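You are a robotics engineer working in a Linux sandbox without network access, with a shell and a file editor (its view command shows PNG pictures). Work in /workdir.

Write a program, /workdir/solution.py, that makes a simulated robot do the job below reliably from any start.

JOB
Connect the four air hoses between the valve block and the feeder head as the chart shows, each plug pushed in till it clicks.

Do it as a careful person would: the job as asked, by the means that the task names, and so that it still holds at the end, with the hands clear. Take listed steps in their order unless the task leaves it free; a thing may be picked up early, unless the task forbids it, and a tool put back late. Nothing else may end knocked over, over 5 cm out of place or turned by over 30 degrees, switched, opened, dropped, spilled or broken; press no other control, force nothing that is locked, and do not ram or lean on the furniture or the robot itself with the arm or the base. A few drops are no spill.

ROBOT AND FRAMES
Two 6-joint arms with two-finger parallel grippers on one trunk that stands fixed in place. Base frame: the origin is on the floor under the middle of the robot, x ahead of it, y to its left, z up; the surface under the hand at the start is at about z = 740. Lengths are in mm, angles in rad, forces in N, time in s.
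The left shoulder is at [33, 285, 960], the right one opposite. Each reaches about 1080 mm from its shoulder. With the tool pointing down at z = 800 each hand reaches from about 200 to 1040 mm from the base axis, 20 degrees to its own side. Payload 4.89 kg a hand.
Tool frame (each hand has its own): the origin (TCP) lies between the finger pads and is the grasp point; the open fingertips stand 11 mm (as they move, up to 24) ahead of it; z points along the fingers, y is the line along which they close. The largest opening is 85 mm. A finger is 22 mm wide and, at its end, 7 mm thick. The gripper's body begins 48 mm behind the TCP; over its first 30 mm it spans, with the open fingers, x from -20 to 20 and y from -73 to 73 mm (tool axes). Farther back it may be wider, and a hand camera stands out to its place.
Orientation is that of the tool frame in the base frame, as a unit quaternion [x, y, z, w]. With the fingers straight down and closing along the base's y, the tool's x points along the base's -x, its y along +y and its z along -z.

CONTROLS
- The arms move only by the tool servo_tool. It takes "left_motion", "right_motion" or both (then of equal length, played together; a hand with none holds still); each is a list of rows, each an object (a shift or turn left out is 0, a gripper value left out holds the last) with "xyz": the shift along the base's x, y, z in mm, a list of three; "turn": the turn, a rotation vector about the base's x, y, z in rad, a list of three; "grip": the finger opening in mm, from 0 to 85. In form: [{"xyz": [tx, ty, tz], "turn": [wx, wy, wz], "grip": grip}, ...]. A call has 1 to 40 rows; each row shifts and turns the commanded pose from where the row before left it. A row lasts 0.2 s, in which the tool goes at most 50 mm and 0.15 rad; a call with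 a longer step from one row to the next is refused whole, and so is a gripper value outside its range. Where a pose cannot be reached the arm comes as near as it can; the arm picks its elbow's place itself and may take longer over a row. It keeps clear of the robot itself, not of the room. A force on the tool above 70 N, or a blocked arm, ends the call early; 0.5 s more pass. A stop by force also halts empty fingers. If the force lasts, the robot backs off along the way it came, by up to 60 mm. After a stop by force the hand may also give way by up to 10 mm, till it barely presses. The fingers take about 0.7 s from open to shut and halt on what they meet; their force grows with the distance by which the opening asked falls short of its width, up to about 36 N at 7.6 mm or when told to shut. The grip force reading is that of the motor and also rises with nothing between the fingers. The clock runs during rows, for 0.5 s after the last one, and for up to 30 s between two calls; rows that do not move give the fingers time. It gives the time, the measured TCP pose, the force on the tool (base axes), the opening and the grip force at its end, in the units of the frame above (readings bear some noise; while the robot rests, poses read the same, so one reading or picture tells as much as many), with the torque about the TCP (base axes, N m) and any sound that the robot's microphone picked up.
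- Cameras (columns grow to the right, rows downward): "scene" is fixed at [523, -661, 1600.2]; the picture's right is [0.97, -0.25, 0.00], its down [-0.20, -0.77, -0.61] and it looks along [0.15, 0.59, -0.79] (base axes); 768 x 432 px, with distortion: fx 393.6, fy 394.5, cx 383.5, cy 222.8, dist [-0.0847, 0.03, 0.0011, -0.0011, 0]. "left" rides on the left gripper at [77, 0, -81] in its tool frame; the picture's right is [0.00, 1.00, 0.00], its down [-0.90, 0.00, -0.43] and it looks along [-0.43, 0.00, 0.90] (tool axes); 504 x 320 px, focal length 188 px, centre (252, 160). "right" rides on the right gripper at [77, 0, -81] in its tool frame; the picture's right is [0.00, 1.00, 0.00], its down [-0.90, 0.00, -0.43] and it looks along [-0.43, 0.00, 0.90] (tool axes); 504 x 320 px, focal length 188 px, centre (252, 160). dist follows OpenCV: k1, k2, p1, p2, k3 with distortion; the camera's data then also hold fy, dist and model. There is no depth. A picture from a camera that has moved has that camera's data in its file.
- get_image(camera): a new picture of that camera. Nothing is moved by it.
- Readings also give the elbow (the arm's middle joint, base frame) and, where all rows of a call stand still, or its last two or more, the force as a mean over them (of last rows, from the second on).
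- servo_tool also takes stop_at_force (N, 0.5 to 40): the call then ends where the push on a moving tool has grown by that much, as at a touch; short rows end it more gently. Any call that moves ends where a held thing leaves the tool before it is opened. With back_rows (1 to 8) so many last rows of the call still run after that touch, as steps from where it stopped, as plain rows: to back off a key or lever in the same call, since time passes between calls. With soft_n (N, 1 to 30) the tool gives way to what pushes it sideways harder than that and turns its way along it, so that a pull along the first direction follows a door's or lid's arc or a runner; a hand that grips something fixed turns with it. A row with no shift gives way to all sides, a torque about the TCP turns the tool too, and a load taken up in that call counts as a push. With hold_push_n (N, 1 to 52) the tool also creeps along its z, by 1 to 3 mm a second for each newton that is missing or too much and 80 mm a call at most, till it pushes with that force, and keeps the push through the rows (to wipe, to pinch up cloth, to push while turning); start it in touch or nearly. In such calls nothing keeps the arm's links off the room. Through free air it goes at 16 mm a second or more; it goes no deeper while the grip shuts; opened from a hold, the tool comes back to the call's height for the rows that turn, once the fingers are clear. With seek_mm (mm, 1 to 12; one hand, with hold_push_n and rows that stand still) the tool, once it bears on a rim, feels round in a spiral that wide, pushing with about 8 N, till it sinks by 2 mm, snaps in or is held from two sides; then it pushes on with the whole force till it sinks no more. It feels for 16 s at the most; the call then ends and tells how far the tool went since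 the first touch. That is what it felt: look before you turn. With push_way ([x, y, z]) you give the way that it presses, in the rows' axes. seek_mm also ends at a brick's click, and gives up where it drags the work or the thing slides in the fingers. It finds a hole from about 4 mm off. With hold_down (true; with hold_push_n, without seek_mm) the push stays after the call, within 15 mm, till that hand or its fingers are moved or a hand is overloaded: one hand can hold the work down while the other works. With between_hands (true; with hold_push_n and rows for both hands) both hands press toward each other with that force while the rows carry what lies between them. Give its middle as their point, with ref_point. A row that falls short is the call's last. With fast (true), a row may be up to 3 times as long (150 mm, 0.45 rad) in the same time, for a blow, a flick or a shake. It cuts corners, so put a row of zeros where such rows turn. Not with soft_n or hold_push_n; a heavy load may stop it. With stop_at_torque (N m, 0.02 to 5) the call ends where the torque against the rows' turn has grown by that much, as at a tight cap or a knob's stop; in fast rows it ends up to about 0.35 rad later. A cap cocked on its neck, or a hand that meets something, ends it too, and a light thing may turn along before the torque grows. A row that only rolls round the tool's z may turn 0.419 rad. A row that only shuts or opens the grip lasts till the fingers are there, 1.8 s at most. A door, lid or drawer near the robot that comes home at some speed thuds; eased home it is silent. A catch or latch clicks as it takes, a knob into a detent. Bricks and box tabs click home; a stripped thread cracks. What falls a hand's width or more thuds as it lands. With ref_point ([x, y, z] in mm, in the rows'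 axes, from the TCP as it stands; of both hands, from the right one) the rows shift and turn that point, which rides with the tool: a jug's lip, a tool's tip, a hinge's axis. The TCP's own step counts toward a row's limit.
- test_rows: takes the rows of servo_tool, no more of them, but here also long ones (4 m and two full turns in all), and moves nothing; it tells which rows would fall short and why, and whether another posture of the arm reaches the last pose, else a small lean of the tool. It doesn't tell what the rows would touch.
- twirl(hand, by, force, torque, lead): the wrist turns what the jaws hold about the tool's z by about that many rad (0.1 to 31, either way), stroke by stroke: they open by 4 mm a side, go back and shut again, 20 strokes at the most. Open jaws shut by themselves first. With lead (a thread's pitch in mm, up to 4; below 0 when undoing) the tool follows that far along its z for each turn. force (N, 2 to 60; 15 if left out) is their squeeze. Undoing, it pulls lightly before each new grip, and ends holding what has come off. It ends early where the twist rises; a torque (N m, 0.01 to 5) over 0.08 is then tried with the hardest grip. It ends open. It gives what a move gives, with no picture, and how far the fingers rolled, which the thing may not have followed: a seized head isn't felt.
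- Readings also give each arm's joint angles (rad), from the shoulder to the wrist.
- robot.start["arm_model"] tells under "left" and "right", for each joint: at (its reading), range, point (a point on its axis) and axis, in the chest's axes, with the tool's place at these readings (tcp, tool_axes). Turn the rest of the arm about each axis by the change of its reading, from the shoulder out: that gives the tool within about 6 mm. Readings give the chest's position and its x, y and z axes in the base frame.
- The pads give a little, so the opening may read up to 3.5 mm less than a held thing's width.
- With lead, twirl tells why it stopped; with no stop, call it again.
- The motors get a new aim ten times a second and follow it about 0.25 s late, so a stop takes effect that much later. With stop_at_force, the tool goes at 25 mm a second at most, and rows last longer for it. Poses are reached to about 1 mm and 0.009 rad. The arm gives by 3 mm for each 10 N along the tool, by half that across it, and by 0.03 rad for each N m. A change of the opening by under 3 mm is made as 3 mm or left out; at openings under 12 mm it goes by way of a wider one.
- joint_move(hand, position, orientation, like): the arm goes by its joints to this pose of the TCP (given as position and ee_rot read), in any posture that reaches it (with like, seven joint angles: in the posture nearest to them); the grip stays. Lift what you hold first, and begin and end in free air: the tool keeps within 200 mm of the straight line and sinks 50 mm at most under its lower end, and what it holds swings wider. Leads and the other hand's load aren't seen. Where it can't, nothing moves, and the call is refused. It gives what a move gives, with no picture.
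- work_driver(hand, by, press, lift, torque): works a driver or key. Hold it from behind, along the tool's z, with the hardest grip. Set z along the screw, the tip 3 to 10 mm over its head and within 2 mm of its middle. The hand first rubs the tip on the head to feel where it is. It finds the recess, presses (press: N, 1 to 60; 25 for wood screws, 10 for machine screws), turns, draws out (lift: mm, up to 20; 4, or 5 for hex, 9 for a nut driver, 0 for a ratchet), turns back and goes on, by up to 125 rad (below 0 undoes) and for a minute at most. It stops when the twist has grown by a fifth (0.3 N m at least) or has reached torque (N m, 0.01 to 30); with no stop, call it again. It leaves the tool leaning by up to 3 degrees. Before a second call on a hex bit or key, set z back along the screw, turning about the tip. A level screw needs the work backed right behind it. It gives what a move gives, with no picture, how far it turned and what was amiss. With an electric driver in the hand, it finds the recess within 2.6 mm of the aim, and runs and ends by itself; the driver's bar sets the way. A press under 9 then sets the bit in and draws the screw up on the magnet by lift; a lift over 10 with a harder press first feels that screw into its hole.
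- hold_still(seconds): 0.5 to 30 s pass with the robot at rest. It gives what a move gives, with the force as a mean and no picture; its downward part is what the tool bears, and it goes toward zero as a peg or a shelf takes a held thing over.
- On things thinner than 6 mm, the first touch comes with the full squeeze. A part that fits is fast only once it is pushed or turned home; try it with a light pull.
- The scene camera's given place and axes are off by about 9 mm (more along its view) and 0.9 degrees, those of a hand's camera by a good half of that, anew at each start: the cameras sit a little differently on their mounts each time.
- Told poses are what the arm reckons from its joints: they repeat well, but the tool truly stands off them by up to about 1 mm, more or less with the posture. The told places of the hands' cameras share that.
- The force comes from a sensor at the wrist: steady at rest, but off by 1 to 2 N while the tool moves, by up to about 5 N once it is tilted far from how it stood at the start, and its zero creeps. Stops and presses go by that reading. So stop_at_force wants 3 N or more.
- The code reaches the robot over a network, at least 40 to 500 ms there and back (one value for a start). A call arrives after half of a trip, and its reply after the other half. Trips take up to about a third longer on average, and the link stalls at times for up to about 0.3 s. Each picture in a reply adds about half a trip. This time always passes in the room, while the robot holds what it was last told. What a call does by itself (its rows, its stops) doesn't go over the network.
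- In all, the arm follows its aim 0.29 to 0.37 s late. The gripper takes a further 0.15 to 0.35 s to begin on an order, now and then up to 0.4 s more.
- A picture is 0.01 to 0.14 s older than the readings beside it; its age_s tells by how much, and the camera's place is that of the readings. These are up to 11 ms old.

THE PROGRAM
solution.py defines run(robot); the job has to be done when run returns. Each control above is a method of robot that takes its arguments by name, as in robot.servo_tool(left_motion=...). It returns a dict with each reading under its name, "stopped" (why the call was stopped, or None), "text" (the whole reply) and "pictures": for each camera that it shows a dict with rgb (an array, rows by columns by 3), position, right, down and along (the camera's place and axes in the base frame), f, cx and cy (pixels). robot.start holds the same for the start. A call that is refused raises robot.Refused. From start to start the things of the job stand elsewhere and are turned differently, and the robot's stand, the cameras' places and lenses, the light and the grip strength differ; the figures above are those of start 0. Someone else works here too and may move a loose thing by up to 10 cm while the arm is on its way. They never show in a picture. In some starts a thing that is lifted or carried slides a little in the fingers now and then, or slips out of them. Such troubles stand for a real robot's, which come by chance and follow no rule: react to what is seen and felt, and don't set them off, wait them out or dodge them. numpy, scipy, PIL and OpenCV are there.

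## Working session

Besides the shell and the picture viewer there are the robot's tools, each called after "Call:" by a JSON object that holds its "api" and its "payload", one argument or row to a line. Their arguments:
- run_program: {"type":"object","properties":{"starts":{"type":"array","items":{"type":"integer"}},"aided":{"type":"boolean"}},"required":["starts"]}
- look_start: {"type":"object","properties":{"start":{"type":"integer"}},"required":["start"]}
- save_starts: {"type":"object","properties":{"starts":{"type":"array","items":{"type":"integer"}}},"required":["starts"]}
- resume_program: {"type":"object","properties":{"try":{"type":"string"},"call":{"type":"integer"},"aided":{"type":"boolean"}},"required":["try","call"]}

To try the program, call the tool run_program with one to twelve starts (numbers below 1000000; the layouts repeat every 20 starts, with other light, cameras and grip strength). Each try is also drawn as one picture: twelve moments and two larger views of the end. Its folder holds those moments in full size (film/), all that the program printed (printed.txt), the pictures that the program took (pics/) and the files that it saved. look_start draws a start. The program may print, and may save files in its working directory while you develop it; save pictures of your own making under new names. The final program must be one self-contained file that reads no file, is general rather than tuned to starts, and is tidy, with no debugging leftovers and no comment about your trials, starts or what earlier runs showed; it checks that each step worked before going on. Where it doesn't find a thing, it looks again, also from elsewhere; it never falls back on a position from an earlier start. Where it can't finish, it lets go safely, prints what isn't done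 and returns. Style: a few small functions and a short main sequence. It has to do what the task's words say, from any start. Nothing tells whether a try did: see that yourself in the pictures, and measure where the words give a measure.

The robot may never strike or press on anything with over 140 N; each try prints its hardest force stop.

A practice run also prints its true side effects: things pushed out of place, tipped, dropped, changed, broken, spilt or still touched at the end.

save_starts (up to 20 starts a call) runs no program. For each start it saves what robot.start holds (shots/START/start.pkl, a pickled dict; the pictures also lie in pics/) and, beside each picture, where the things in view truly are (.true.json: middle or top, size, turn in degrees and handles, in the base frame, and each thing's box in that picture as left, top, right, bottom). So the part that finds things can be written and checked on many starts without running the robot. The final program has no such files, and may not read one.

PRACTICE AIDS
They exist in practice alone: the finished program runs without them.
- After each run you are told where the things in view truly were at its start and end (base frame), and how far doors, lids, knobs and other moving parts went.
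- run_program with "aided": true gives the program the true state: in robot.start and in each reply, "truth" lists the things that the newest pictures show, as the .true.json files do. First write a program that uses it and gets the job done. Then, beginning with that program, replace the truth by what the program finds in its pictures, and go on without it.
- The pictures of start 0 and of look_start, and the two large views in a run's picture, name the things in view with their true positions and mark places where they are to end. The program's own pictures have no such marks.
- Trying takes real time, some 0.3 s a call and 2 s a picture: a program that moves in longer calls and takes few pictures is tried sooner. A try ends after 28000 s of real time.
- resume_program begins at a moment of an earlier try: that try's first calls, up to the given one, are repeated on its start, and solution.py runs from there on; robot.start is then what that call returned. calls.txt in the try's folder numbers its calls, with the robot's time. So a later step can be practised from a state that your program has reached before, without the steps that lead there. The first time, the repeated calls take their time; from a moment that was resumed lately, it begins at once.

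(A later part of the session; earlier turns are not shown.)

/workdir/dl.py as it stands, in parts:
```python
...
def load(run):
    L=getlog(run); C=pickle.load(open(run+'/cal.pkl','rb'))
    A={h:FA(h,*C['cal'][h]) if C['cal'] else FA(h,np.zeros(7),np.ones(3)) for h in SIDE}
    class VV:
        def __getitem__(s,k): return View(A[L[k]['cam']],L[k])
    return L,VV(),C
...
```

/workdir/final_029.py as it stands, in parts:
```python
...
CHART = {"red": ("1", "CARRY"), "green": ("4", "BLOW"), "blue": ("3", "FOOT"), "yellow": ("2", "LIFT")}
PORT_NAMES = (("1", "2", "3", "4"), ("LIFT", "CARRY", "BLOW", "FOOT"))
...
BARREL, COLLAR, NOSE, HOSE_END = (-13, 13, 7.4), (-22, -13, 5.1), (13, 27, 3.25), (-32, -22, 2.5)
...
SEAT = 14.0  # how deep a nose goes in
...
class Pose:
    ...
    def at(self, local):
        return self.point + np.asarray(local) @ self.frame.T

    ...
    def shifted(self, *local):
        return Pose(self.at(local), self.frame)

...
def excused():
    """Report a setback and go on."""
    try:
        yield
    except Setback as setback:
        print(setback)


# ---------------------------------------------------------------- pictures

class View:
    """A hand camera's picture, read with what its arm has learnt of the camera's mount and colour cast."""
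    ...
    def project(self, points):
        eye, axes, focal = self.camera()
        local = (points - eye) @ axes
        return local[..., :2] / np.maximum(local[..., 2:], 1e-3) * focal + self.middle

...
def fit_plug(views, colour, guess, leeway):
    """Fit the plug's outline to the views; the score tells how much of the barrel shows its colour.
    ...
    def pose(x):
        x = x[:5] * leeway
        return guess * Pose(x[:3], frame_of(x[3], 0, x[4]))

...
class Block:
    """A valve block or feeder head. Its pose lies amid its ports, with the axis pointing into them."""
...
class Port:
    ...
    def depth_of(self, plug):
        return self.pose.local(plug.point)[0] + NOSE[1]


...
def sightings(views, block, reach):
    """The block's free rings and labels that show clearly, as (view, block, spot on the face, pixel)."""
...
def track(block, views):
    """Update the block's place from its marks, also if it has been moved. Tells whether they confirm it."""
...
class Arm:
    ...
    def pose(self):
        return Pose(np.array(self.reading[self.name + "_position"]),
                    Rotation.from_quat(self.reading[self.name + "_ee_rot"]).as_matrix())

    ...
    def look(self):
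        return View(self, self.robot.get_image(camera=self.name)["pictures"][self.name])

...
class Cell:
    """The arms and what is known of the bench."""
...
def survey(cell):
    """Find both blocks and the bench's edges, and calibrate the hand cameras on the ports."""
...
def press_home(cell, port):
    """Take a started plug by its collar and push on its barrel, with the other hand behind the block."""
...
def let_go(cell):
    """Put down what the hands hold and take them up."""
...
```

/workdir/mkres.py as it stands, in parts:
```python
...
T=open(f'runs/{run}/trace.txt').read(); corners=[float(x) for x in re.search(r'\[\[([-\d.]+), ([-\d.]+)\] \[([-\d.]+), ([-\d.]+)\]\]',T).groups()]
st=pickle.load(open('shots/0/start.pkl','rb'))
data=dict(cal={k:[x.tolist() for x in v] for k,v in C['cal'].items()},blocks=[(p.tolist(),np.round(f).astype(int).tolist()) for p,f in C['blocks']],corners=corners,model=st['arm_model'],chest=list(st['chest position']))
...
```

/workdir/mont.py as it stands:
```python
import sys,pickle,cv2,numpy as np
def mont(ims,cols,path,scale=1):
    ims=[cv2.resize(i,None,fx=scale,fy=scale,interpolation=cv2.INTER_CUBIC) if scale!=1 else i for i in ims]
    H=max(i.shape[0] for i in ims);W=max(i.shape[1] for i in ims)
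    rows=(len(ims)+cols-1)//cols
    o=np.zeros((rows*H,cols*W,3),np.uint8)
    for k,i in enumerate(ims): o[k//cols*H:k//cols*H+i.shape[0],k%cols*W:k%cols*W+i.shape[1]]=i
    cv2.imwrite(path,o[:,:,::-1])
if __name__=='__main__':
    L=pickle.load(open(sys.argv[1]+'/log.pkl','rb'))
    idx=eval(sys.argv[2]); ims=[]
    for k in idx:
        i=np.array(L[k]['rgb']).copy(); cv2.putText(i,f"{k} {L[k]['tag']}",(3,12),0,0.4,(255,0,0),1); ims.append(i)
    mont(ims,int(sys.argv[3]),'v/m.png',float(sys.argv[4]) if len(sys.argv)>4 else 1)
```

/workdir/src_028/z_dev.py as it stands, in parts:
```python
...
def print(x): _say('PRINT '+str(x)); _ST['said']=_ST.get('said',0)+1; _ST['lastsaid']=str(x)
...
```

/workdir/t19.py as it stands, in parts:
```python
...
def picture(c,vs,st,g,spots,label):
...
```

View /workdir/v/m.png

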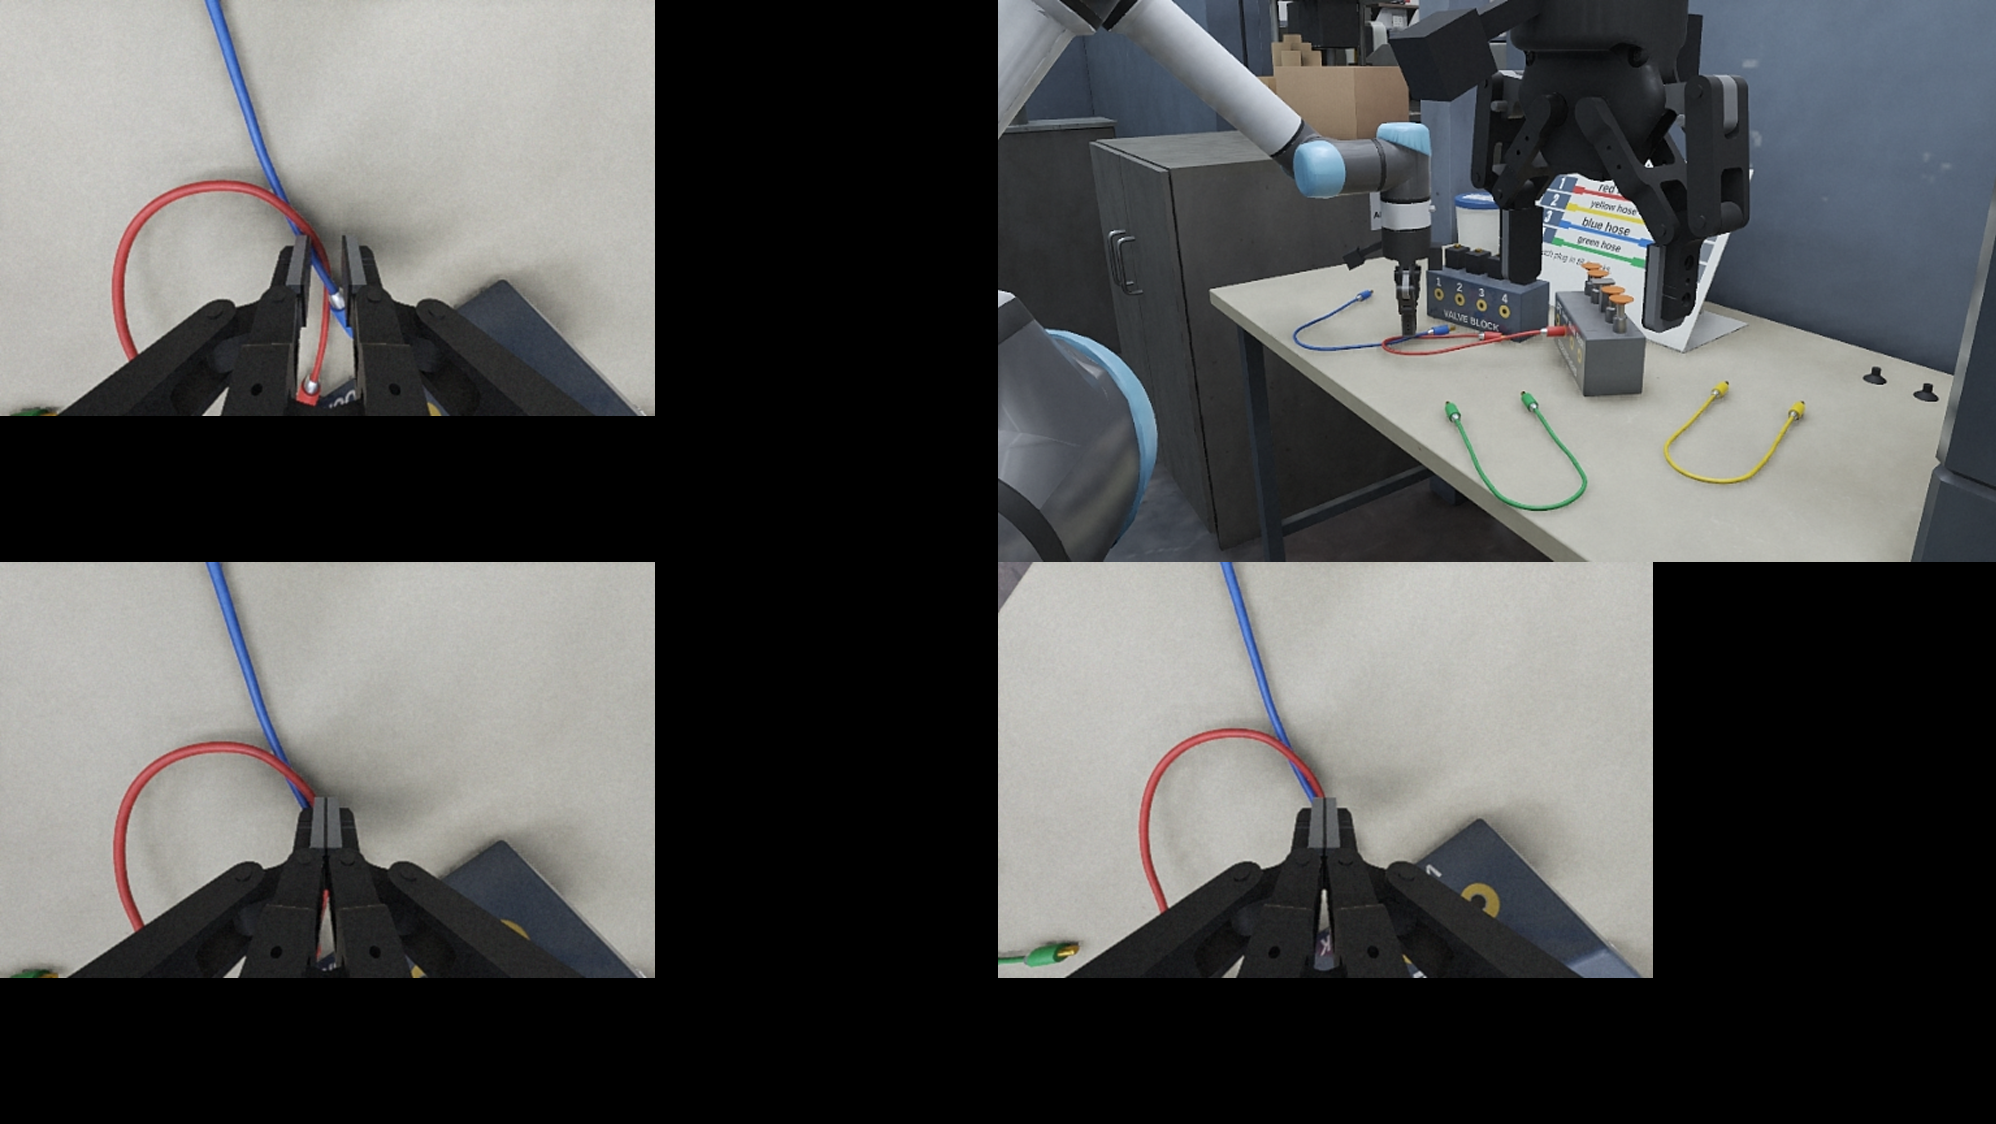

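```bash
cd /workdir && cat > solution.py <<'E'
def run(robot):
    def go(rows,**o):
        r=robot.servo_tool(left_motion=rows,**o); print(r["clock"],r["left_position"],r["left_width"],r["left_contact_force"],r["stopped"])
    go([{"xyz":[0,0,-2]}]*7,stop_at_force=4)
    robot.get_image(camera="left")
    go([{"xyz":[0,0,1]},{"grip":0}]); go([{},{}])
    robot.get_image(camera="left")
    go([{"xyz":[0,0,10]}]*2)
    robot.get_image(camera="left")
E
```

```text
(no output)
```

Call:
{"api": "resume_program", "payload": {
  "try": "029_start606",
  "call": 95
}}

```text
start 606: the program ran to its end; ended at 171 s after 7 calls; force stops 0; side effects: air red hose is still touched; air blue hose is still touched; picture: runs/033_start606/film.png
truly, at the start (base frame, mm): red hose middle [685.0, 304.0, 744.0]; red plug middle [692.0, 164.0, 747.0], turned 163.0 degrees; red plug middle [602.0, 198.0, 748.0], turned 163.0 degrees; yellow hose middle [795.0, -289.0, 743.0]; yellow plug middle [908.0, -210.0, 747.0], turned -76.0 degrees; yellow plug middle [931.0, -307.0, 747.0], turned -76.0 degrees; blue hose middle [642.0, 336.0, 744.0]; blue plug middle [739.0, 435.0, 747.0], turned -65.0 degrees; blue plug middle [780.0, 344.0, 748.0], turned -66.0 degrees; green hose middle [592.0, -175.0, 743.0]; green plug middle [594.0, -37.0, 747.0], turned -22.0 degrees; green plug middle [687.0, -75.0, 747.0], turned -22.0 degrees; valve block middle [833.0, 195.0, 801.0], turned -78.0 degrees; feeder head middle [843.0, -40.0, 805.0], turned -122.0 degrees
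truly, at the end (base frame, mm): red hose middle [705.0, 138.0, 767.0]; red plug middle [795.0, 129.0, 747.0], turned -147.0 degrees; red plug middle [813.0, 6.0, 788.0], turned -123.0 degrees; yellow hose middle [795.0, -289.0, 743.0]; yellow plug middle [908.0, -210.0, 747.0], turned -76.0 degrees; yellow plug middle [931.0, -307.0, 747.0], turned -76.0 degrees; blue hose middle [624.0, 309.0, 747.0]; blue plug middle [738.0, 434.0, 748.0], turned -63.0 degrees; blue plug middle [739.0, 185.0, 772.0], turned -123.0 degrees; green hose middle [592.0, -175.0, 743.0]; green plug middle [594.0, -37.0, 747.0], turned -22.0 degrees; green plug middle [687.0, -75.0, 747.0], turned -22.0 degrees; valve block middle [833.0, 195.0, 801.0], turned -78.0 degrees; feeder head middle [843.0, -40.0, 805.0], turned -122.0 degrees; hose chart middle [1072.0, 120.0, 873.0], turned -88.0 degrees
166.0 [695.1, 214.8, 770.3] 15.6 [-0.4, -0.2, 1.4] stopped in row 5 (left hand): the force on the tool changed by as much as was asked; the commanded pose now lies on the row's line, as far along as the tool got
167.8 [694.9, 214.6, 770.7] 1.1 [-0.4, -0.8, 0.2] None
169.0 [694.9, 214.6, 770.7] 1.1 [-0.3, -0.6, 0.2] None
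170.6 [694.7, 214.7, 790.4] 1.1 [-0.7, 0.2, -0.7] None
```

```bash
cd /workdir && cp final_029.py solution.py && md5sum solution.py; python3 - <<'E'
import cv2,glob,numpy as np
from mont import mont
mont([cv2.imread(p)[120:300,160:340,::-1] for p in sorted(glob.glob('runs/033*/pics/*.png'))],3,'v/m.png',2.6)
E
grep -h -A14 "press_home" runs/020*/trace.txt | head -40 | cut -c1-220
```

```text
849115ca8d2cd289021ce775038c46b4  solution.py
  71  139.1  press_home  red@CARRY
  77  146.9    track B(666.9,30.4,787.6 y-26.7) [v21 v22] True n=14
  77  146.9    fit [v21 v22] P(660.9,59.3,786.9 y-26.5 p4.4 s0.83) moved[-2.33, 0.16, -0.7]
  77  146.9   see_plug_in -> P(660.9,59.3,786.9 y-26.5 p4.4 s0.83)
  86  173.7   hold_block right 3
  97  191.3   push 6.1,-0.1,0.0:-0,0,0 | 6.1,-0.2,-0.1:3,1,1 | 6.2,-0.3,-0.3:9,-0,2 | 6.2,-0.2,-0.4:12,0,3 | 6.2,-0.3,-0.6:15,1,1 | 6.6,-0.4,-1.0:20,1,2 | 7.7,-1.0,-1.6:20,-1,1 | 9.2,-0.5,-1.7:22,-0,0 | 9.7,-0.7,-1.8:26,
 111  214.6  fit [v23 v24] P(648.7,112.3,746.0 y-42.7 p1.8 s0.80) moved[0.38, 0.62, -1.4]
 117  222.5  fit [v25 v26 v27] P(648.3,112.3,746.5 y-42.1 p0.6 s0.79) moved[-0.21, -0.28, 0.47]
 117  222.5  pick_up   red@1
 117  222.5   plan G(left [-22.0, 0.0, 30.0] o30.0 False w85.1) at [-3.0, -1.0, 3.0] dyaw 20 hose7
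 121  234.2   fit [v25 v26 v27 v28] P(647.9,112.5,747.7 y-41.9 p0.3 s0.79) moved[-0.44, -0.14, 1.23]
 121  234.2   way_in -> [-0.0, 0.0, 0.0]
 125  243.0   touch_down -> 1.22
 126  244.8  pick_up -> G(left [-22.0, 0.0, 30.0] o30.0 False w15.2)
 126  244.8  lay_down  left red arr
--
 489 1009.9  press_home  yellow@2
 496 1023.7    track B(645.3,238.7,787.7 y15.0) [v85 v86] True n=8
 496 1023.7    fit [v85 v86] P(623.4,256.8,788.2 y16.1 p4.6 s0.83) moved[-0.47, 0.15, 0.44]
 496 1023.7   see_plug_in -> P(623.4,256.8,788.2 y16.1 p4.6 s0.83)
 504 1050.2   hold_block left 3
 513 1064.5   push 8.0,-0.0,0.1:-0,0,0 | 8.0,0.0,-0.0:4,-0,0 | 8.1,-0.0,-0.0:8,-1,1 | 8.0,0.2,-0.3:11,-1,1 | 8.0,0.2,-0.7:15,-1,0 | 8.2,0.3,-1.0:19,-1,1 | 9.3,0.5,-1.6:20,-1,0 | 12.9,-0.1,-1.5:19,-1,-1snap | 13.1,-0.4,-0
 529 1093.3  track B(645.2,238.8,787.6 y14.9) [v87 v88 v89] True n=12
 529 1093.3 inspect B(645.2,238.8,787.6 y14.9) {0, 1, 2, 3}
 536 1106.3  track B(668.0,30.4,787.5 y-26.8) [v90 v91 v92] True n=12
 536 1106.3 inspect B(668.0,30.4,787.5 y-26.8) {0, 1, 2, 3}
 537 1111.5 PRINT All four hoses are connected.
--
  72  126.8  press_home  red@CARRY
  78  133.4    track B(741.9,-145.6,787.1 y3.9) [v21 v22] True n=14
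  78  133.4    fit [v21 v22] P(722.2,-123.8,786.1 y4.5 p4.5 s0.83) moved[-2.18, 0.08, -1.01]
  78  133.4   see_plug_in -> P(722.2,-123.8,786.1 y4.5 p4.5 s0.83)
  86  158.7   hold_block left 3
  98  174.9   push 6.3,0.3,0.1:-0,0,0 | 6.3,0.2,-0.0:4,-1,1 | 6.3,0.2,-0.3:9,-1,1 | 6.3,0.5,-0.5:12,1,1 | 6.4,0.4,-0.6:16,0,1 | 6.4,0.5,-0.8:20,-0,2 | 8.0,0.8,-1.2:25,-1,3 | 9.2,0.7,-1.7:27,-1,1 | 11.2,0.6,-1.4:30,-0,3 |
 112  195.2  fit [v23 v24] P(665.8,-6.6,747.3 y17.1 p0.6 s0.80) moved[-0.09, 0.58, -0.07]
 119  206.4  fit [v25 v26 v27] P(666.1,-6.8,746.5 y17.0 p0.4 s0.81) moved[0.28, -0.3, -0.82]
 119  206.4  pick_up   red@1
 119  206.4   plan G(left [17.0, 0.0, 15.0] o24.0 True w85.2) at [-3.0, 0.0, 1.0] dyaw 0 hose8
 122  215.8   fit [v25 v26 v27 v28] P(666.0,-6.7,746.9 y16.9 p0.7 s0.80) moved[-0.1, 0.14, 0.33]
 122  215.8   way_in -> [-0.0, -0.0, 0.0]
```

View /workdir/v/m.png

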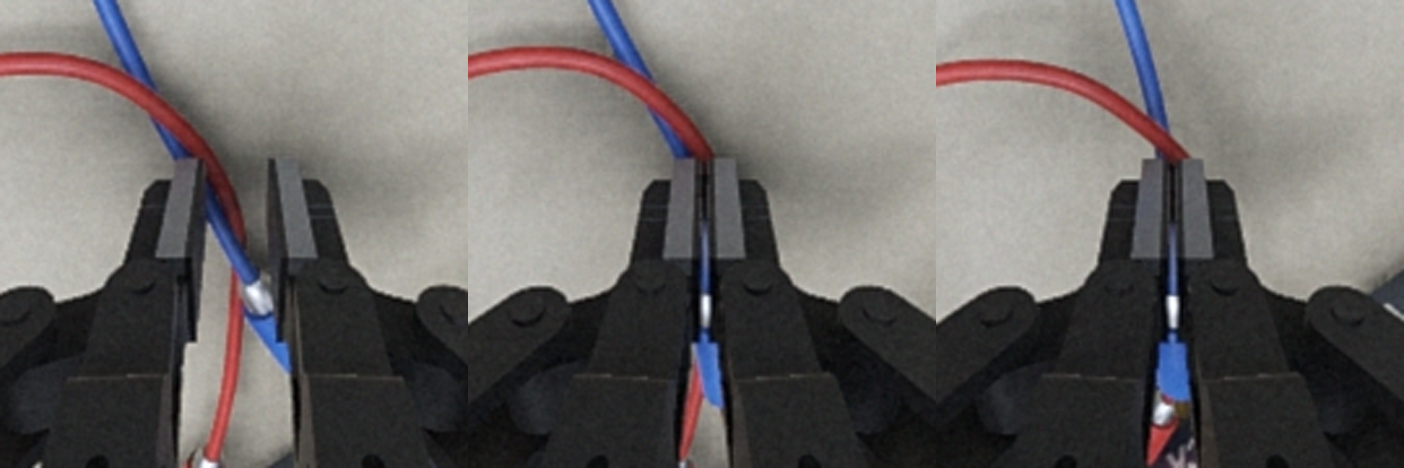

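```bash
cd /workdir && grep -h -o "pick_up -> G.* w[0-9.]*" runs/*/trace.txt | sed 's/.* w//' | awk '$1<6' | sort -n | tr '\n' ' '; echo; grep -h -B2 "missed" runs/*/trace.txt | cut -c1-160 | tail -30; grep -h -o "track B([-0-9.]*,[-0-9.]*,[0-9.]*" runs/01[6-9]*/trace.txt runs/020*/trace.txt | awk -F, '{printf "%.0f\n",$3}' | sort -n | uniq -c; sed -n '/^# -* seeing blocks/,/^class Arm/p' solution.py; sed -n '/^class Cell/,/^def inspect/p' solution.py
```

```text
1.5 2.0 2.5 2.8 2.9 3.2 3.2 3.2 3.3 3.5 3.5 3.6 3.6 3.6 3.6 3.6 3.6 3.6 3.6 3.6 3.6 3.6 3.6 3.6 3.6 3.6 3.6 3.6 3.6 3.6 3.6 3.6 3.6 3.6 3.6 3.6 3.6 3.6 3.7 3.7 3.7 3.7 3.7 3.7 3.7 3.7 3.7 3.7 3.7 3.7 3.7 3.7 3.7 3.7 3.7 3.7 3.7 3.7 3.7 3.7 3.7 3.7 3.7 3.7 3.7 3.8 3.8 3.8 3.8 3.8 3.8 3.9 3.9 3.9 3.9 3.9 3.9 3.9 3.9 3.9 3.9 3.9 3.9 3.9 3.9 3.9 3.9 3.9 3.9 3.9 3.9 3.9 3.9 3.9 3.9 3.9 3.9 3.9 3.9 3.9 3.9 3.9 4.0 4.0 4.0 4.0 4.0 4.0 4.0 4.0 4.0 4.0 4.0 4.0 4.0 4.0 4.0 4.0 4.0 4.0 4.0 4.0 4.0 4.0 4.0 4.0 4.0 4.0 4.0 4.0 4.0 4.0 4.0 4.0 4.0 4.0 4.0 4.0 4.0 4.0 4.0 4.0 4.0 4.0 4.0 4.0 4.0 4.0 4.0 4.0 4.0 4.0 4.0 4.0 4.0 4.0 4.0 4.0 4.0 4.0 4.0 4.0 4.1 4.1 4.1 4.1 4.1 4.1 4.1 4.1 4.1 4.1 4.1 4.1 4.1 4.1 4.1 4.1 4.1 4.1 4.1 4.1 4.1 4.1 4.1 4.1 4.1 4.1 4.1 4.1 4.1 4.1 4.1 4.1 4.1 4.1 4.1 4.1 4.1 4.1 4.1 4.1 4.1 4.1 4.1 4.1 4.1 4.1 4.1 4.1 4.3 4.3 4.3 4.3 4.3 4.3 4.3 4.3 4.3 4.3 4.3 4.3 4.3 4.3 4.3 4.3 4.3 4.3 4.3 4.3 4.3 4.3 4.3 4.3 4.3 4.3 4.3 4.3 4.3 4.3 4.3 4.3 4.3 4.3 4.3 4.3 4.3 4.3 4.3 4.3 4.3 4.3 4.3 4.3 4.4 4.4 4.4 4.4 4.4 4.4 4.4 4.4 4.4 4.4 4.4 4.4 4.4 4.4 4.4 4.4 4.4 4.4 4.4 4.4 4.4 4.4 4.4 4.4 4.4 4.4 4.4 4.4 4.4 4.4 4.4 4.4 4.4 4.4 4.4 4.4 4.4 4.4 4.5 4.5 4.5 4.5 4.5 4.5 4.5 4.5 4.5 4.5 4.5 4.5 4.5 4.5 4.5 4.5 4.5 4.5 4.5 4.5 4.5 4.5 4.5 4.5 4.5 4.5 4.5 4.5 4.5 4.5 4.5 4.5 4.5 4.8 5.3 5.5 
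--
 170  302.4   way_in -> [-0.0, -0.0, 0.0]
 174  309.5   touch_down -> 8.90
 175  311.1   !! pick_up: the fingers missed the plug
 175  311.1  PRINT red hose: the fingers missed the plug
--
 172  613.1   way_in -> [-0.0, -0.0, 0.0]
 176  620.4   touch_down -> 3.30
 177  622.1   !! pick_up: the fingers missed the plug
 177  622.1  PRINT red hose: the fingers missed the plug
--
 476 1285.7   way_in -> [0.0, -0.0, 0.0]
 480 1294.2   touch_down -> -1.16
 481 1296.1   !! pick_up: the fingers missed the plug
 481 1296.1  PRINT red hose: the fingers missed the plug
--
 552 1435.3   way_in -> [-0.0, 0.0, 0.0]
 556 1442.4   touch_down -> 5.20
 557 1444.0   !! pick_up: the fingers missed the plug
 557 1444.0  PRINT red hose: the fingers missed the plug
--
 587 1503.2   way_in -> [-0.0, 0.0, 0.0]
 591 1510.3   touch_down -> 5.20
 592 1512.2   !! pick_up: the fingers missed the plug
 592 1512.2  PRINT red hose: the fingers missed the plug
--
 649 1633.6   way_in -> [-0.0, -0.0, 0.0]
 653 1641.1   touch_down -> 7.25
 654 1643.0   !! pick_up: the fingers missed the plug
 654 1643.0  PRINT red hose: the fingers missed the plug
      1 786
    115 787
    910 788
# ---------------------------------------------------------------- seeing blocks

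class Block:
    """A valve block or feeder head. Its pose lies amid its ports, with the axis pointing into them."""
    ACROSS = PORT_PITCH * np.array([1.5, 0.5, -0.5, -1.5])
    STEP = 0.5
    FACE = grid([0], np.arange(-100, 100, STEP), np.arange(-14, 34, STEP))[0]

    def __init__(self, place):
        self.place = np.array(place, float)  # x, y, z, yaw
        self.face = None
        self.plugged = set()

    pose = property(lambda self: Pose(self.place[:3], frame_of(self.place[3])))

    def boxes(self):
        """Body, fittings on top and plugs, each as (pose, lower corner, upper corner)."""
        corners = [((0, -100, -60), (80, 100, 37)), ((28, -88, 0), (68, 88, 83))]
        corners += [((-48, self.ACROSS[k] - 8, -8), (0, self.ACROSS[k] + 8, 8)) for k in self.plugged]
        return [(self.pose, np.array(low), np.array(high)) for low, high in corners]


@dataclass
class Port:
    name: str
    colour: str
    block: Block
    index: int
    clicked: bool = False

    pose = property(lambda self: self.block.pose.shifted(0, Block.ACROSS[self.index], 0))
    plugged = property(lambda self: self.index in self.block.plugged)

    def depth_of(self, plug):
        return self.pose.local(plug.point)[0] + NOSE[1]


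def port_rows(view):
    """The two best rows of four yellow rings, as (score, block)."""
    step = 3.0
    spots = grid(np.arange(480, 980, step), np.arange(-450, 520, step), [PORT_Z])[:, :, 0]
    tint = view.yellowness / (view.rgb.max(2) + 20)
    circle = [heading(np.pi / 2, k * np.pi / 4) for k in range(8)]
    on = np.sort([view.sample(tint, spots + 7.3 * c) for c in circle], 0)[:6].mean(0)
    off = np.sort([view.sample(tint, spots + 15.0 * c) for c in circle], 0)[2:7].mean(0)
    ring = np.clip(on - off, -0.1, 0.3)
    yaws = np.arange(-60, 61, 2) * DEG
    scores = np.array([np.mean([cv2.warpAffine(ring, np.float32([[1, 0, v], [0, 1, u]]), ring.shape[::-1])
                                for u, v, _ in np.outer(Block.ACROSS / step, left_of(yaw))], 0) for yaw in yaws])
    rows = []
    for _ in range(2):
        k, i, j = np.unravel_index(scores.argmax(), scores.shape)
        rows.append((scores[k, i, j], Block([*spots[i, j], yaws[k]])))
        scores[:, length(spots - spots[i, j]) < 170] = -1
    return rows


def match_mark(view, image, template, mark, reach):
    """Find a template of a block's face near the pose where it belongs. Gives the match and its pixel."""
    margin = int(reach / Block.STEP)
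    spans = [(np.arange(size + 2 * margin) - (size - 1) / 2 - margin) * Block.STEP for size in template.shape]
    patch = view.sample(image, mark.at(grid([0], *spans)[0]))
    match = cv2.matchTemplate(*(cv2.GaussianBlur(part, (0, 0), 1.4) for part in (patch, template)), cv2.TM_CCOEFF_NORMED)
    i, j = np.array(np.unravel_index(match[1:-1, 1:-1].argmax(), np.array(match.shape) - 2)) + 1
    peaks = [k - margin + np.clip(0.5 * (a - c) / min(a - 2 * b + c, -1e-9), -1, 1)
             for k, (a, b, c) in ((i, match[i - 1:i + 2, j]), (j, match[i, j - 1:j + 2]))]
    return match[i, j], view.project(mark.at(np.array([0, *peaks]) * Block.STEP))


def sightings(views, block, reach):
    """The block's free rings and labels that show clearly, as (view, block, spot on the face, pixel)."""
    radius = length(grid(*2 * [np.arange(-26, 27) * Block.STEP]))
    ring = cv2.GaussianBlur(np.float32((radius > RING_IN) & (radius < RING_OUT)), (0, 0), 1.8)
    found = []
    for view, (k, across) in product(views, enumerate(Block.ACROSS)):
        marks = [] if k in block.plugged else [(np.array([0, across, 0]), view.yellowness, ring)]
        if block.face is not None:
            column = int((across + 100) / Block.STEP)
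            marks.append((np.array([0, across, 22]), view.grey, block.face[column - 38:column + 39, 51:94]))
        for spot, image, template in marks:
            mark = block.pose.shifted(*spot)
            towards = mark.local(view.eye)
            if length(towards) < 420 and -towards[0] > 0.35 * length(towards):
                match, pixel = match_mark(view, image, template, mark, reach)
                if match > (0.85 if reach < 5 else 0.75):
                    found.append((view, block, spot, pixel))
    return found


def settle(block, views):
    """A row of rings also fits one port further on. Give the block the place at which most rings show."""
    rows = [Block([*block.pose.at([0, step * PORT_PITCH, 0]), block.pose.yaw]) for step in (0, 1, -1)]
    return max(rows, key=lambda row: len(sightings(views, row, 16)))


def adjust(blocks, views, reaches, arms=()):
    """Bring the blocks' places, and the given arms' camera mounts, into line with the marks seen."""
    unknowns = [block.place for block in blocks] + [arm.mount for arm in arms]
    expected = np.concatenate([[*block.place[:2], PORT_Z, block.place[3]] for block in blocks] + [np.zeros(7 * len(arms))])
    leeway = np.array([15, 15, 0.5, 0.05] * len(blocks) + [4, 4, 4, 0.008, 0.008, 0.008, 0.004] * len(arms))

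    def misfit(x):
        for unknown, values in zip(unknowns, np.split(x, np.cumsum([len(u) for u in unknowns]))):
            unknown[:] = values
        errors = [(view.project(block.pose.at(spot)) - pixel) / 0.4 for view, block, spot, pixel in seen]
        return np.concatenate(errors + [(x - expected) / leeway])

    for reach in reaches:
        seen = [sighting for block in blocks for sighting in sightings(views, block, reach)]
        misfit(least_squares(misfit, np.concatenate(unknowns), loss="soft_l1", x_scale=leeway).x)
    return seen


def search_face(view, block):
    """Put the block where, in a wide range round its last place, its face matches best."""
    image, face = cv2.GaussianBlur(view.grey, (0, 0), 1.0), cv2.blur(block.face, (5, 5))[::5, ::5]
    strip = grid([0], np.arange(-230, 230, 2.5), np.arange(-14, 34, 2.5))[0]
    hits = []
    for turn, depth in product(np.arange(-30, 31, 3) * DEG, np.arange(-126, 127, 3)):
        pose = block.pose * Pose(np.array([depth, 0, 0]), frame_of(turn))
        match = cv2.matchTemplate(view.sample(image, pose.at(strip)), face, cv2.TM_CCOEFF_NORMED)[:, 0]
        hits.append((match.max(), *pose.at([0, 2.5 * match.argmax() - 130, 0]), pose.yaw))
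    block.place[:] = max(hits)[1:]


def track(block, views):
    """Update the block's place from its marks, also if it has been moved. Tells whether they confirm it."""
    before = block.place.copy()
    for moved in (False, True):
        if moved:
            search_face(views[0], block)
        guess = block.place.copy()
        seen = adjust([block], views, (10, 3))
        labels = {spot[1] for _, _, spot, _ in seen if spot[2]}
        if len(seen) >= 4 and len(labels) > moved and length(block.place[:2] - guess[:2]) < 14:
            return True
        block.place[:] = before
    return False


def seated(views, port):
    plug = fit_plug(views, port.colour, port.pose.shifted(SEAT - 2 - NOSE[1], 0, 0), np.array([5, 1, 1, 0.04, 0.04]))
    return port.depth_of(plug) > SEAT - 5.5


def shows_plug(views, port):
    barrel = port.pose.at(grid([-24, -20, -16], [-4, 0, 4], [0])[:, :, 0])
    return np.median([view.sample(view.tint(port.colour), barrel).mean() for view in views]) > 0.45


# ---------------------------------------------------------------- the arms

def clearance(points, blocks):
    """Each point's distance from the nearest part of the blocks."""
    gaps = []
    for pose, low, high in (box for block in blocks for box in block.boxes()):
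        outside = np.maximum(low - pose.local(points), pose.local(points) - high)
        gaps.append(length(np.maximum(outside, 0)) + np.minimum(outside.max(-1), 0))
    return np.min(gaps, 0)


def hand_outline(opening):
    """Points on the gripper and its camera, in the tool's frame."""
    back = np.arange(0, 140, 6.0)
    half_x = np.interp(back, [42, 46, 92, 98], [11, 20, 20, 38])
    half_y = np.interp(back, [14, 16, 37, 51, 88, 110], [opening / 2 + 7, opening / 2 + 13, opening / 2 + 13,
                                                         31 + 0.45 * opening, 61 + 0.13 * opening, 60])
    edge = [(u, v) for u, v in product(np.linspace(-1, 1, 7), np.linspace(-1, 1, 9)) if max(abs(u), abs(v)) == 1]
    body = [(u * x, v * y, FINGER - s) for s, x, y in zip(back, half_x, half_y) for u, v in edge]
    boxes = [grid([64, 100], [-15, 15], [-110, -74]), grid([-57], [-18, 18], [-140, -92])]
    return np.vstack([body] + [box.reshape(-1, 3) for box in boxes])


class Arm:
class Cell:
    """The arms and what is known of the bench."""

    def __init__(self, robot):
        self.arms = [Arm(robot, name) for name in SIDE]
        self.blocks = []
        self.front = self.middle = None  # the bench's front edge, and its middle from left to right
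        self.ports = []
        self.last_seen = {}
        self.tried = []  # the tool's poses in earlier grasps
        self.studies = count()

    def other(self, arm):
        return self.arms[arm is self.arms[0]]

    def take(self, arm):
        """Have the other arm out of this one's way."""
        self.other(arm).park()
        return arm

    def ends(self, colour):
        return [port for port in self.ports if port.colour == colour]

    def neighbour(self, block):
        return self.blocks[block is self.blocks[0]]

    def nearest_arm(self, point):
        return self.take(self.arms[int(point[1] < 0.5 * (self.middle or 0))])

    def room(self, tool, opening):
        """How far the hand stays from the blocks at this pose."""
        return clearance(tool.at(hand_outline(opening)), self.blocks).min()


def facing(point, yaw, lean, back, height):
    return Pose(point - back * heading(yaw) + height * UP, tool_axes(yaw, 0, lean * DEG))


def find_blocks(cell):
    for x, y in ((480, 100), (420, -100), (560, -40), (400, 180)):
        arm = cell.nearest_arm([x, y])
        arm.fly(Pose(np.array([x, y, BENCH + 240]), tool_axes(0, 0, 32 * DEG)), grip=85)
        rows = port_rows(arm.look())
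        if rows[1][0] > 0.13:
            return sorted((block for _, block in rows), key=lambda block: -block.place[1])
    raise Setback("the two blocks are not to be seen")


def bench_edge(view, start, outward):
    """The point at which the pale bench ends, on the way from a start in a direction."""
    spots = Pose(np.array([*start[:2], BENCH]), frame_of(outward)).at(grid(np.arange(0, 400, 4), np.arange(-60, 61, 6), [0])[:, :, 0])
    grey = np.median(view.sample(view.grey, spots), 1)
    return spots[np.argmax(np.cumsum(grey - 0.7 * np.percentile(grey, 90))), 10]


def survey(cell):
    """Find both blocks and the bench's edges, and calibrate the hand cameras on the ports."""
    blocks, views, tops = find_blocks(cell), [], []
    middle = (blocks[0].place[:3] + blocks[1].place[:3]) / 2
    for arm, block in zip(cell.arms, blocks):
        centre, yaw = block.place[:3], block.place[3]
        cell.take(arm).fly(facing(middle, 0, 35, 150, 150), grip=85)
        views.append(arm.look())
        bench = middle + grid(range(-170, -60, 5), range(-200, 200, 5), [BENCH - PORT_Z])[:, :, 0]
        cast = np.median(views[-1].sample(views[-1].rgb, bench), (0, 1)) * arm.cast / PAINT["bench"]
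        arm.cast = cast / cast[1]
        for turn, lean, back, height in ((0, 30, 90, 85), (0.5, 25, 70, 100), (-0.5, 25, 70, 100), (0, 0, 60, 130)):
            arm.move(facing(centre, yaw + turn, lean, back, height))
            views.append(arm.look())
        arm.move(facing(middle + [0, 250 * arm.side, 0], 0, 0, 170, 280))
        tops.append(arm.look())
    blocks = [settle(block, views) for block in blocks]
    seen = Counter((block, spot[1]) for _, block, spot, _ in adjust(blocks, views, (16, 6, 3), cell.arms))
    if min(seen[ring] for ring in product(blocks, Block.ACROSS)) < 2:
        raise Setback("the ports do not show clearly")
    for block, own in zip(blocks, (views[1:4], views[6:9])):
        block.face = np.median([view.sample(view.grey, block.pose.at(Block.FACE)) for view in own], 0)
    cell.front = np.mean([bench_edge(view, view.eye + [130, 0, 0], np.pi)[0] for view in tops])
    for arm, view in zip(cell.arms, tops):
        arm.corner = np.array([cell.front + 165, bench_edge(view, [cell.front + 130, view.eye[1] + 100 * arm.side], arm.side * np.pi / 2)[1]])
    cell.middle = np.mean([arm.corner[1] for arm in cell.arms])
    # The valve's labels are single digits, the feeder's are words.
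    cell.blocks = sorted(blocks, key=lambda block: np.mean(block.face[:, 58:86] > block.face[:, 58:86].mean() * 1.15))
    cell.ports = [Port(name, colour, block, names.index(name)) for colour, pair in CHART.items()
                  for name, block, names in zip(pair, cell.blocks, PORT_NAMES)]


def look_from(arm, poses):
    """Views from near these poses, never quite the same twice."""
    views = []
    for pose in poses:
        pose = arm.within_reach(pose.shifted(*arm.chance.uniform(-12, 12, 2), 0))
        arm.move(pose) if views else arm.fly(pose, grip=85)
        views.append(arm.look())
    return views


def look_down(cell, point, offsets=((10, 50), (10, -50))):
    """Views of the bench from above, at these offsets from a point."""
    arm = cell.nearest_arm(point)
    over = arm.within_reach(Pose(np.array([point[0], point[1] + 50 * arm.side, BENCH + 195]), tool_axes(0)))
    return look_from(arm, [Pose(over.point + [x, (y - 50) * arm.side, 0], over.frame) for x, y in offsets])


def inspect(cell, block):
```

```bash
cd /workdir && cat > off603.py <<'E'
import glob,json,cv2,pickle,numpy as np
from final_029 import *
import final_029 as S
d='runs/029_start603'
P=sorted(glob.glob(d+'/pics/*.png'),key=lambda p:int(p.split('/')[-1].split('_')[0]))
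P=[p for p in P if not p.split('/')[-1].startswith('000')]
calls=[int(l.split()[0]) for l in open(d+'/calls.txt') if 'get_image' in l]
def pic(p):
    j=json.load(open(p[:-4]+'.json')); j=j.get('camera',j) if isinstance(j.get('camera'),dict) else j
    o={k:(np.array(v) if isinstance(v,list) else v) for k,v in j.items()}; o['rgb']=cv2.imread(p)[:,:,::-1].copy(); return o
class R:
    start=pickle.load(open('shots/0/start.pkl','rb')); it=iter(P)
    def get_image(s,camera): return {'pictures':{camera:pic(next(s.it))}}
Arm.move=Arm.fly=Arm.park=lambda *a,**k:None
print(open(P[0][:-4]+'.json').read()[:400])
cell=Cell(R()); survey(cell); print([b.place for b in cell.blocks],[a.mount for a in cell.arms])
k=calls.index(450); print(P[k-1:k+1])
port=[p for p in cell.ports if p.name=='BLOW'][0]; port.block.plugged={0,1,2}
views=[View(cell.arms[1],pic(p)) for p in P[k-1:k+1]]
print(track(port.block,views),port.block.place)
plug=fit_plug(views, port.colour, port.pose.shifted(SEAT - 3 - NOSE[1], 0, 0), np.array([5, 2, 3, 0.1, 0.15]))
print(plug.point,plug.score,port.depth_of(plug),np.degrees([plug.yaw,plug.pitch]))
for v,b,s,px in sightings(views,port.block,3): print(s,np.round(v.project(b.pose.at(s))-px,2))
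from mont import mont
mont([v.picture['rgb'] for v in views],2,'v/m.png',1.5)
E
python3 off603.py
```

```text
{"position": [372.3, 99.8, 1008.7], "right": [0.0006, 1.0, 0.0006], "down": [0.5358, -0.0007, 0.8443], "along": [0.8443, -0.0002, -0.5358], "f": 187.8, "cx": 252.0, "cy": 160.0, "age_s": 0.029}
[array([6.65427865e+02, 8.46937449e+01, 7.87692919e+02, 3.07844782e-01]), array([ 7.42122780e+02, -1.45623510e+02,  7.87728555e+02,  6.79613393e-02])] [array([ 1.07009404e+01, -2.66735301e+00, -8.45975475e+00,  2.81617206e-03,
        6.71608239e-03,  2.67883717e-03,  2.18724776e-03]), array([ 6.86723677e-01,  1.45121542e+00, -6.36297613e+00,  2.42618615e-03,
       -6.45517265e-03, -6.01746922e-05, -4.39916912e-04])]
['runs/029_start603/pics/498_right.png', 'runs/029_start603/pics/500_right.png']
True [ 7.42252690e+02 -1.45759797e+02  7.87653822e+02  6.78951437e-02]
[ 723.76162943 -170.1242834   787.00164944] 0.8098517361641545 6.898583402189818 [4.08504555 4.86015703]
[ 0. 23. 22.] [-0.04 -0.06]
[  0. -23.  22.] [-0.   -0.09]
[  0. -69.   0.] [-0.04  0.01]
[  0. -69.  22.] [ 0.05 -0.04]
[ 0. 69. 22.] [ 0.06 -0.02]
[ 0. 23. 22.] [0.03 0.02]
[  0. -23.  22.] [-0.01  0.04]
[  0. -69.   0.] [-0.02  0.06]
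[  0. -69.  22.] [0.02 0.  ]
```

View /workdir/v/m.png

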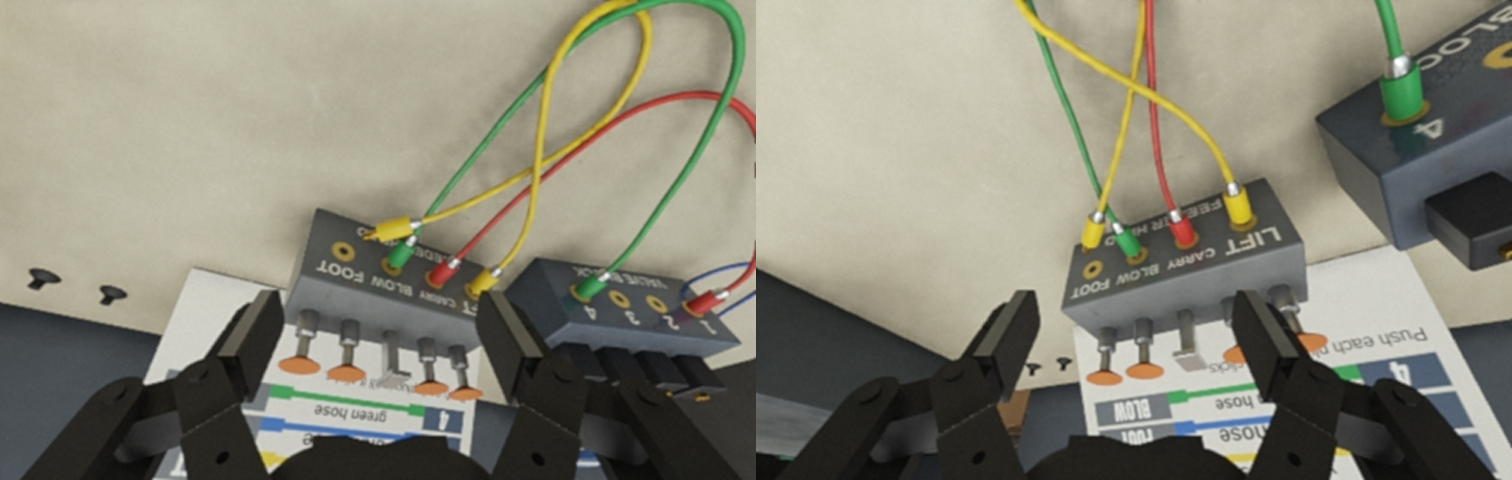

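```bash
cd /workdir && cat >> off603.py <<'E'
import base64
D=dict(cal={a.name:[a.mount.tolist(),a.cast.tolist(),a.corner.tolist()] for a in cell.arms},blocks=[(b.place.tolist(),np.round(b.face).astype(int).tolist()) for b in cell.blocks],model=R.start['arm_model'],front=float(cell.front),middle=float(cell.middle))
open('tail603.txt','w').write(f'''

_D=__import__('pickle').loads(__import__('base64').b64decode({base64.b64encode(pickle.dumps(D,2))!r}))
def run(robot):
    robot.start=dict(robot.start); robot.start.setdefault('arm_model',_D['model'])
    if 'left_position' not in robot.start: robot.start.update(robot.hold_still(seconds=0.5))
    cell=Cell(robot); cell.blocks=[Block(p) for p,f in _D['blocks']]
    for b,(p,f) in zip(cell.blocks,_D['blocks']): b.face=np.float32(f)
    for a in cell.arms: a.mount,a.cast,a.corner=map(np.array,_D['cal'][a.name])
    cell.front,cell.middle=_D['front'],_D['middle']
    cell.ports=[Port(name, colour, block, names.index(name)) for colour, pair in CHART.items() for name, block, names in zip(pair, cell.blocks, PORT_NAMES)]
    cell.blocks[0].plugged={{0,3}}; cell.blocks[1].plugged={{0,1,2}}
    servo=Arm.servo
    def logged(a,rows,**o):
        r=servo(a,rows,**o); R=a.reading; print(a.name[0],len(rows),R['right_position'],R['right_contact_force'],R['right_width'],R.get('heard') or '',(r or '')[:30])
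        if rows==[{{'grip':0}}]: a.look()
        return r
    Arm.servo=logged
    for name in ('BLOW','LIFT'):
        with excused():
            press_home(cell,[p for p in cell.ports if p.name==name][0])
        let_go(cell)
''')
E
python3 off603.py >/dev/null && cat final_029.py tail603.txt > solution.py
```

```text
(no output)
```

Call:
{"api": "resume_program", "payload": {
  "try": "029_start603",
  "call": 449
}}

```text
start 603: the program ran to its end; ended at 891 s after 74 calls; force stops 1, the hardest at 70 N; side effects: none; picture: runs/034_start603/film.png
truly, at the start (base frame, mm): red hose middle [581.0, 170.0, 746.0]; red plug middle [585.0, 28.0, 747.0], turned 156.0 degrees; red plug middle [493.0, 69.0, 747.0], turned 156.0 degrees; yellow hose middle [600.0, -339.0, 745.0]; yellow plug middle [692.0, -223.0, 748.0], turned -56.0 degrees; yellow plug middle [731.0, -330.0, 747.0], turned -60.0 degrees; blue hose middle [653.0, 263.0, 743.0]; blue plug middle [734.0, 375.0, 747.0], turned -57.0 degrees; blue plug middle [788.0, 291.0, 747.0], turned -57.0 degrees; green hose middle [574.0, -312.0, 745.0]; green plug middle [506.0, -191.0, 747.0], turned 8.0 degrees; green plug middle [606.0, -179.0, 747.0], turned 8.0 degrees; valve block middle [703.0, 97.0, 801.0], turned -72.0 degrees; feeder head middle [782.0, -142.0, 805.0], turned -86.0 degrees
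truly, at the end (base frame, mm): red hose middle [579.0, -19.0, 764.0]; red plug middle [634.0, 147.0, 788.0], turned -71.0 degrees; red plug middle [730.0, -122.0, 788.0], turned -87.0 degrees; yellow hose middle [605.0, -128.0, 764.0]; yellow plug middle [686.0, -214.0, 751.0], turned -145.0 degrees; yellow plug middle [727.0, -77.0, 788.0], turned -86.0 degrees; blue hose middle [653.0, 263.0, 743.0]; blue plug middle [734.0, 375.0, 747.0], turned -57.0 degrees; blue plug middle [788.0, 291.0, 747.0], turned -57.0 degrees; green hose middle [586.0, -100.0, 764.0]; green plug middle [675.0, 16.0, 788.0], turned -72.0 degrees; green plug middle [733.0, -169.0, 787.0], turned -86.0 degrees; feeder head middle [783.0, -142.0, 805.0], turned -86.0 degrees; valve block middle [703.0, 97.0, 801.0], turned -72.0 degrees; hose chart middle [985.0, -121.0, 873.0], turned -85.0 degrees
 -171.6, 810.4] [-23.7, -2.6, 3.8] 0.0  
r 3 [695.2, -171.6, 810.4] [-30.0, -2.2, 5.3] 0.0  
r 3 [697.9, -171.7, 813.3] [0.6, -0.3, 4.6] 0.0  stopped in row 3 (right hand):
r 3 [697.7, -171.2, 812.1] [-5.7, -0.4, 3.2] 0.0  
r 3 [697.8, -171.2, 812.2] [-7.7, 0.6, 1.3] 0.0  
r 3 [698.0, -171.2, 812.2] [-11.8, -0.5, 2.4] 0.0  
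r 3 [698.2, -171.1, 812.3] [-17.2, -2.4, 2.6] 0.0  
r 3 [698.3, -171.3, 812.6] [-21.6, -3.8, 3.2] 0.0  
r 3 [698.6, -171.3, 812.7] [-29.5, -3.3, 5.7] 0.0  
r 3 [710.3, -171.3, 816.2] [-3.5, 0.0, 5.5] 0.0 snap 
r 1 [709.6, -171.5, 816.2] [0.4, 0.3, 5.4] 0.0  
r 1 [709.5, -171.6, 816.3] [-0.2, -0.2, 0.5] 23.9  
r 1 [691.3, -171.9, 802.9] [0.0, -0.8, 0.7] 23.9  
l 1 [691.2, -172.0, 802.5] [0.3, -0.5, 0.8] 23.9  
l 4 [691.2, -172.0, 802.5] [0.3, -1.0, 0.8] 23.9  
l 6 [691.2, -172.0, 802.5] [0.1, -0.7, 0.9] 23.9  
l 18 [691.2, -171.9, 802.5] [0.8, -0.6, 0.2] 23.9  
r 4 [672.8, -173.0, 870.0] [0.4, 0.3, 0.4] 23.9  
r 1 [673.5, -173.0, 890.2] [0.0, -0.4, 0.1] 23.9  
r 2 [673.1, -173.0, 939.9] [0.2, -0.4, -0.4] 23.9  
r 5 [652.8, -114.2, 940.1] [0.7, -0.7, 0.0] 84.8  
r 2 [653.0, -113.3, 894.4] [0.3, -0.6, 0.6] 84.8  
r 7 [658.1, -39.9, 896.6] [0.0, -0.5, 0.8] 84.8  
r 5 [671.0, -80.9, 872.7] [0.4, -0.3, 0.9] 23.7  
r 8 [688.3, -80.7, 804.3] [0.0, -0.3, 0.2] 23.7  
r 1 [688.7, -79.8, 804.3] [0.4, -0.2, 0.7] 23.7  
r 1 [688.6, -79.9, 804.3] [0.4, -0.7, 0.9] 10.4  
l 17 [688.6, -80.0, 804.4] [-0.3, -0.9, 1.2] 10.4  
l 3 [688.6, -80.0, 804.3] [-0.1, -0.7, 0.5] 10.4  
l 7 [688.6, -80.0, 804.3] [-0.2, -0.9, 0.8] 10.4  
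l 9 [688.6, -80.0, 804.3] [0.1, -1.4, 0.8] 10.4  stopped in row 6 (left hand): 
r 3 [688.6, -80.0, 804.3] [-0.1, -0.7, 0.8] 10.4  
r 3 [688.6, -79.9, 804.4] [-3.9, -2.0, 1.5] 10.4  
r 3 [688.7, -80.0, 804.4] [-6.7, -1.6, 1.9] 10.4  
r 3 [688.8, -80.0, 804.5] [-13.3, -2.4, 3.2] 10.4  
r 3 [689.0, -79.9, 804.5] [-15.6, -2.7, 1.7] 10.4  
r 3 [689.2, -79.8, 804.5] [-20.0, -4.3, 2.8] 10.4  
r 3 [690.7, -79.5, 804.6] [-23.4, -3.0, 3.0] 10.4  
r 3 [695.4, -79.0, 805.5] [-15.8, -1.7, 0.6] 10.4 snap 
r 1 [695.3, -79.5, 805.4] [-1.0, 2.2, -1.3] 10.4  
r 1 [695.4, -80.3, 806.7] [0.4, 0.0, 0.6] 23.9  
r 1 [689.0, -80.6, 804.3] [0.3, -0.2, 0.8] 23.9  
l 1 [688.6, -80.3, 804.4] [0.4, -0.2, 0.6] 23.9  
l 4 [688.6, -80.3, 804.4] [0.3, -0.3, 0.7] 23.9  
l 6 [688.6, -80.2, 804.4] [0.4, 0.1, 0.6] 23.9  
l 17 [688.8, -79.8, 804.2] [0.4, -0.2, 0.4] 23.9  
r 4 [670.3, -81.3, 872.0] [0.1, -0.6, -0.3] 23.9  
r 1 [670.5, -81.3, 890.3] [0.0, -0.5, 0.1] 23.9
```

```bash
cd /workdir && cp final_029.py solution.py && md5sum solution.py; ls runs/034*/pics/*.png
```

```text
849115ca8d2cd289021ce775038c46b4  solution.py
runs/034_start603/pics/504_right.png
runs/034_start603/pics/506_right.png
runs/034_start603/pics/511_right.png
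runs/034_start603/pics/547_right.png
runs/034_start603/pics/550_right.png
runs/034_start603/pics/555_right.png
```

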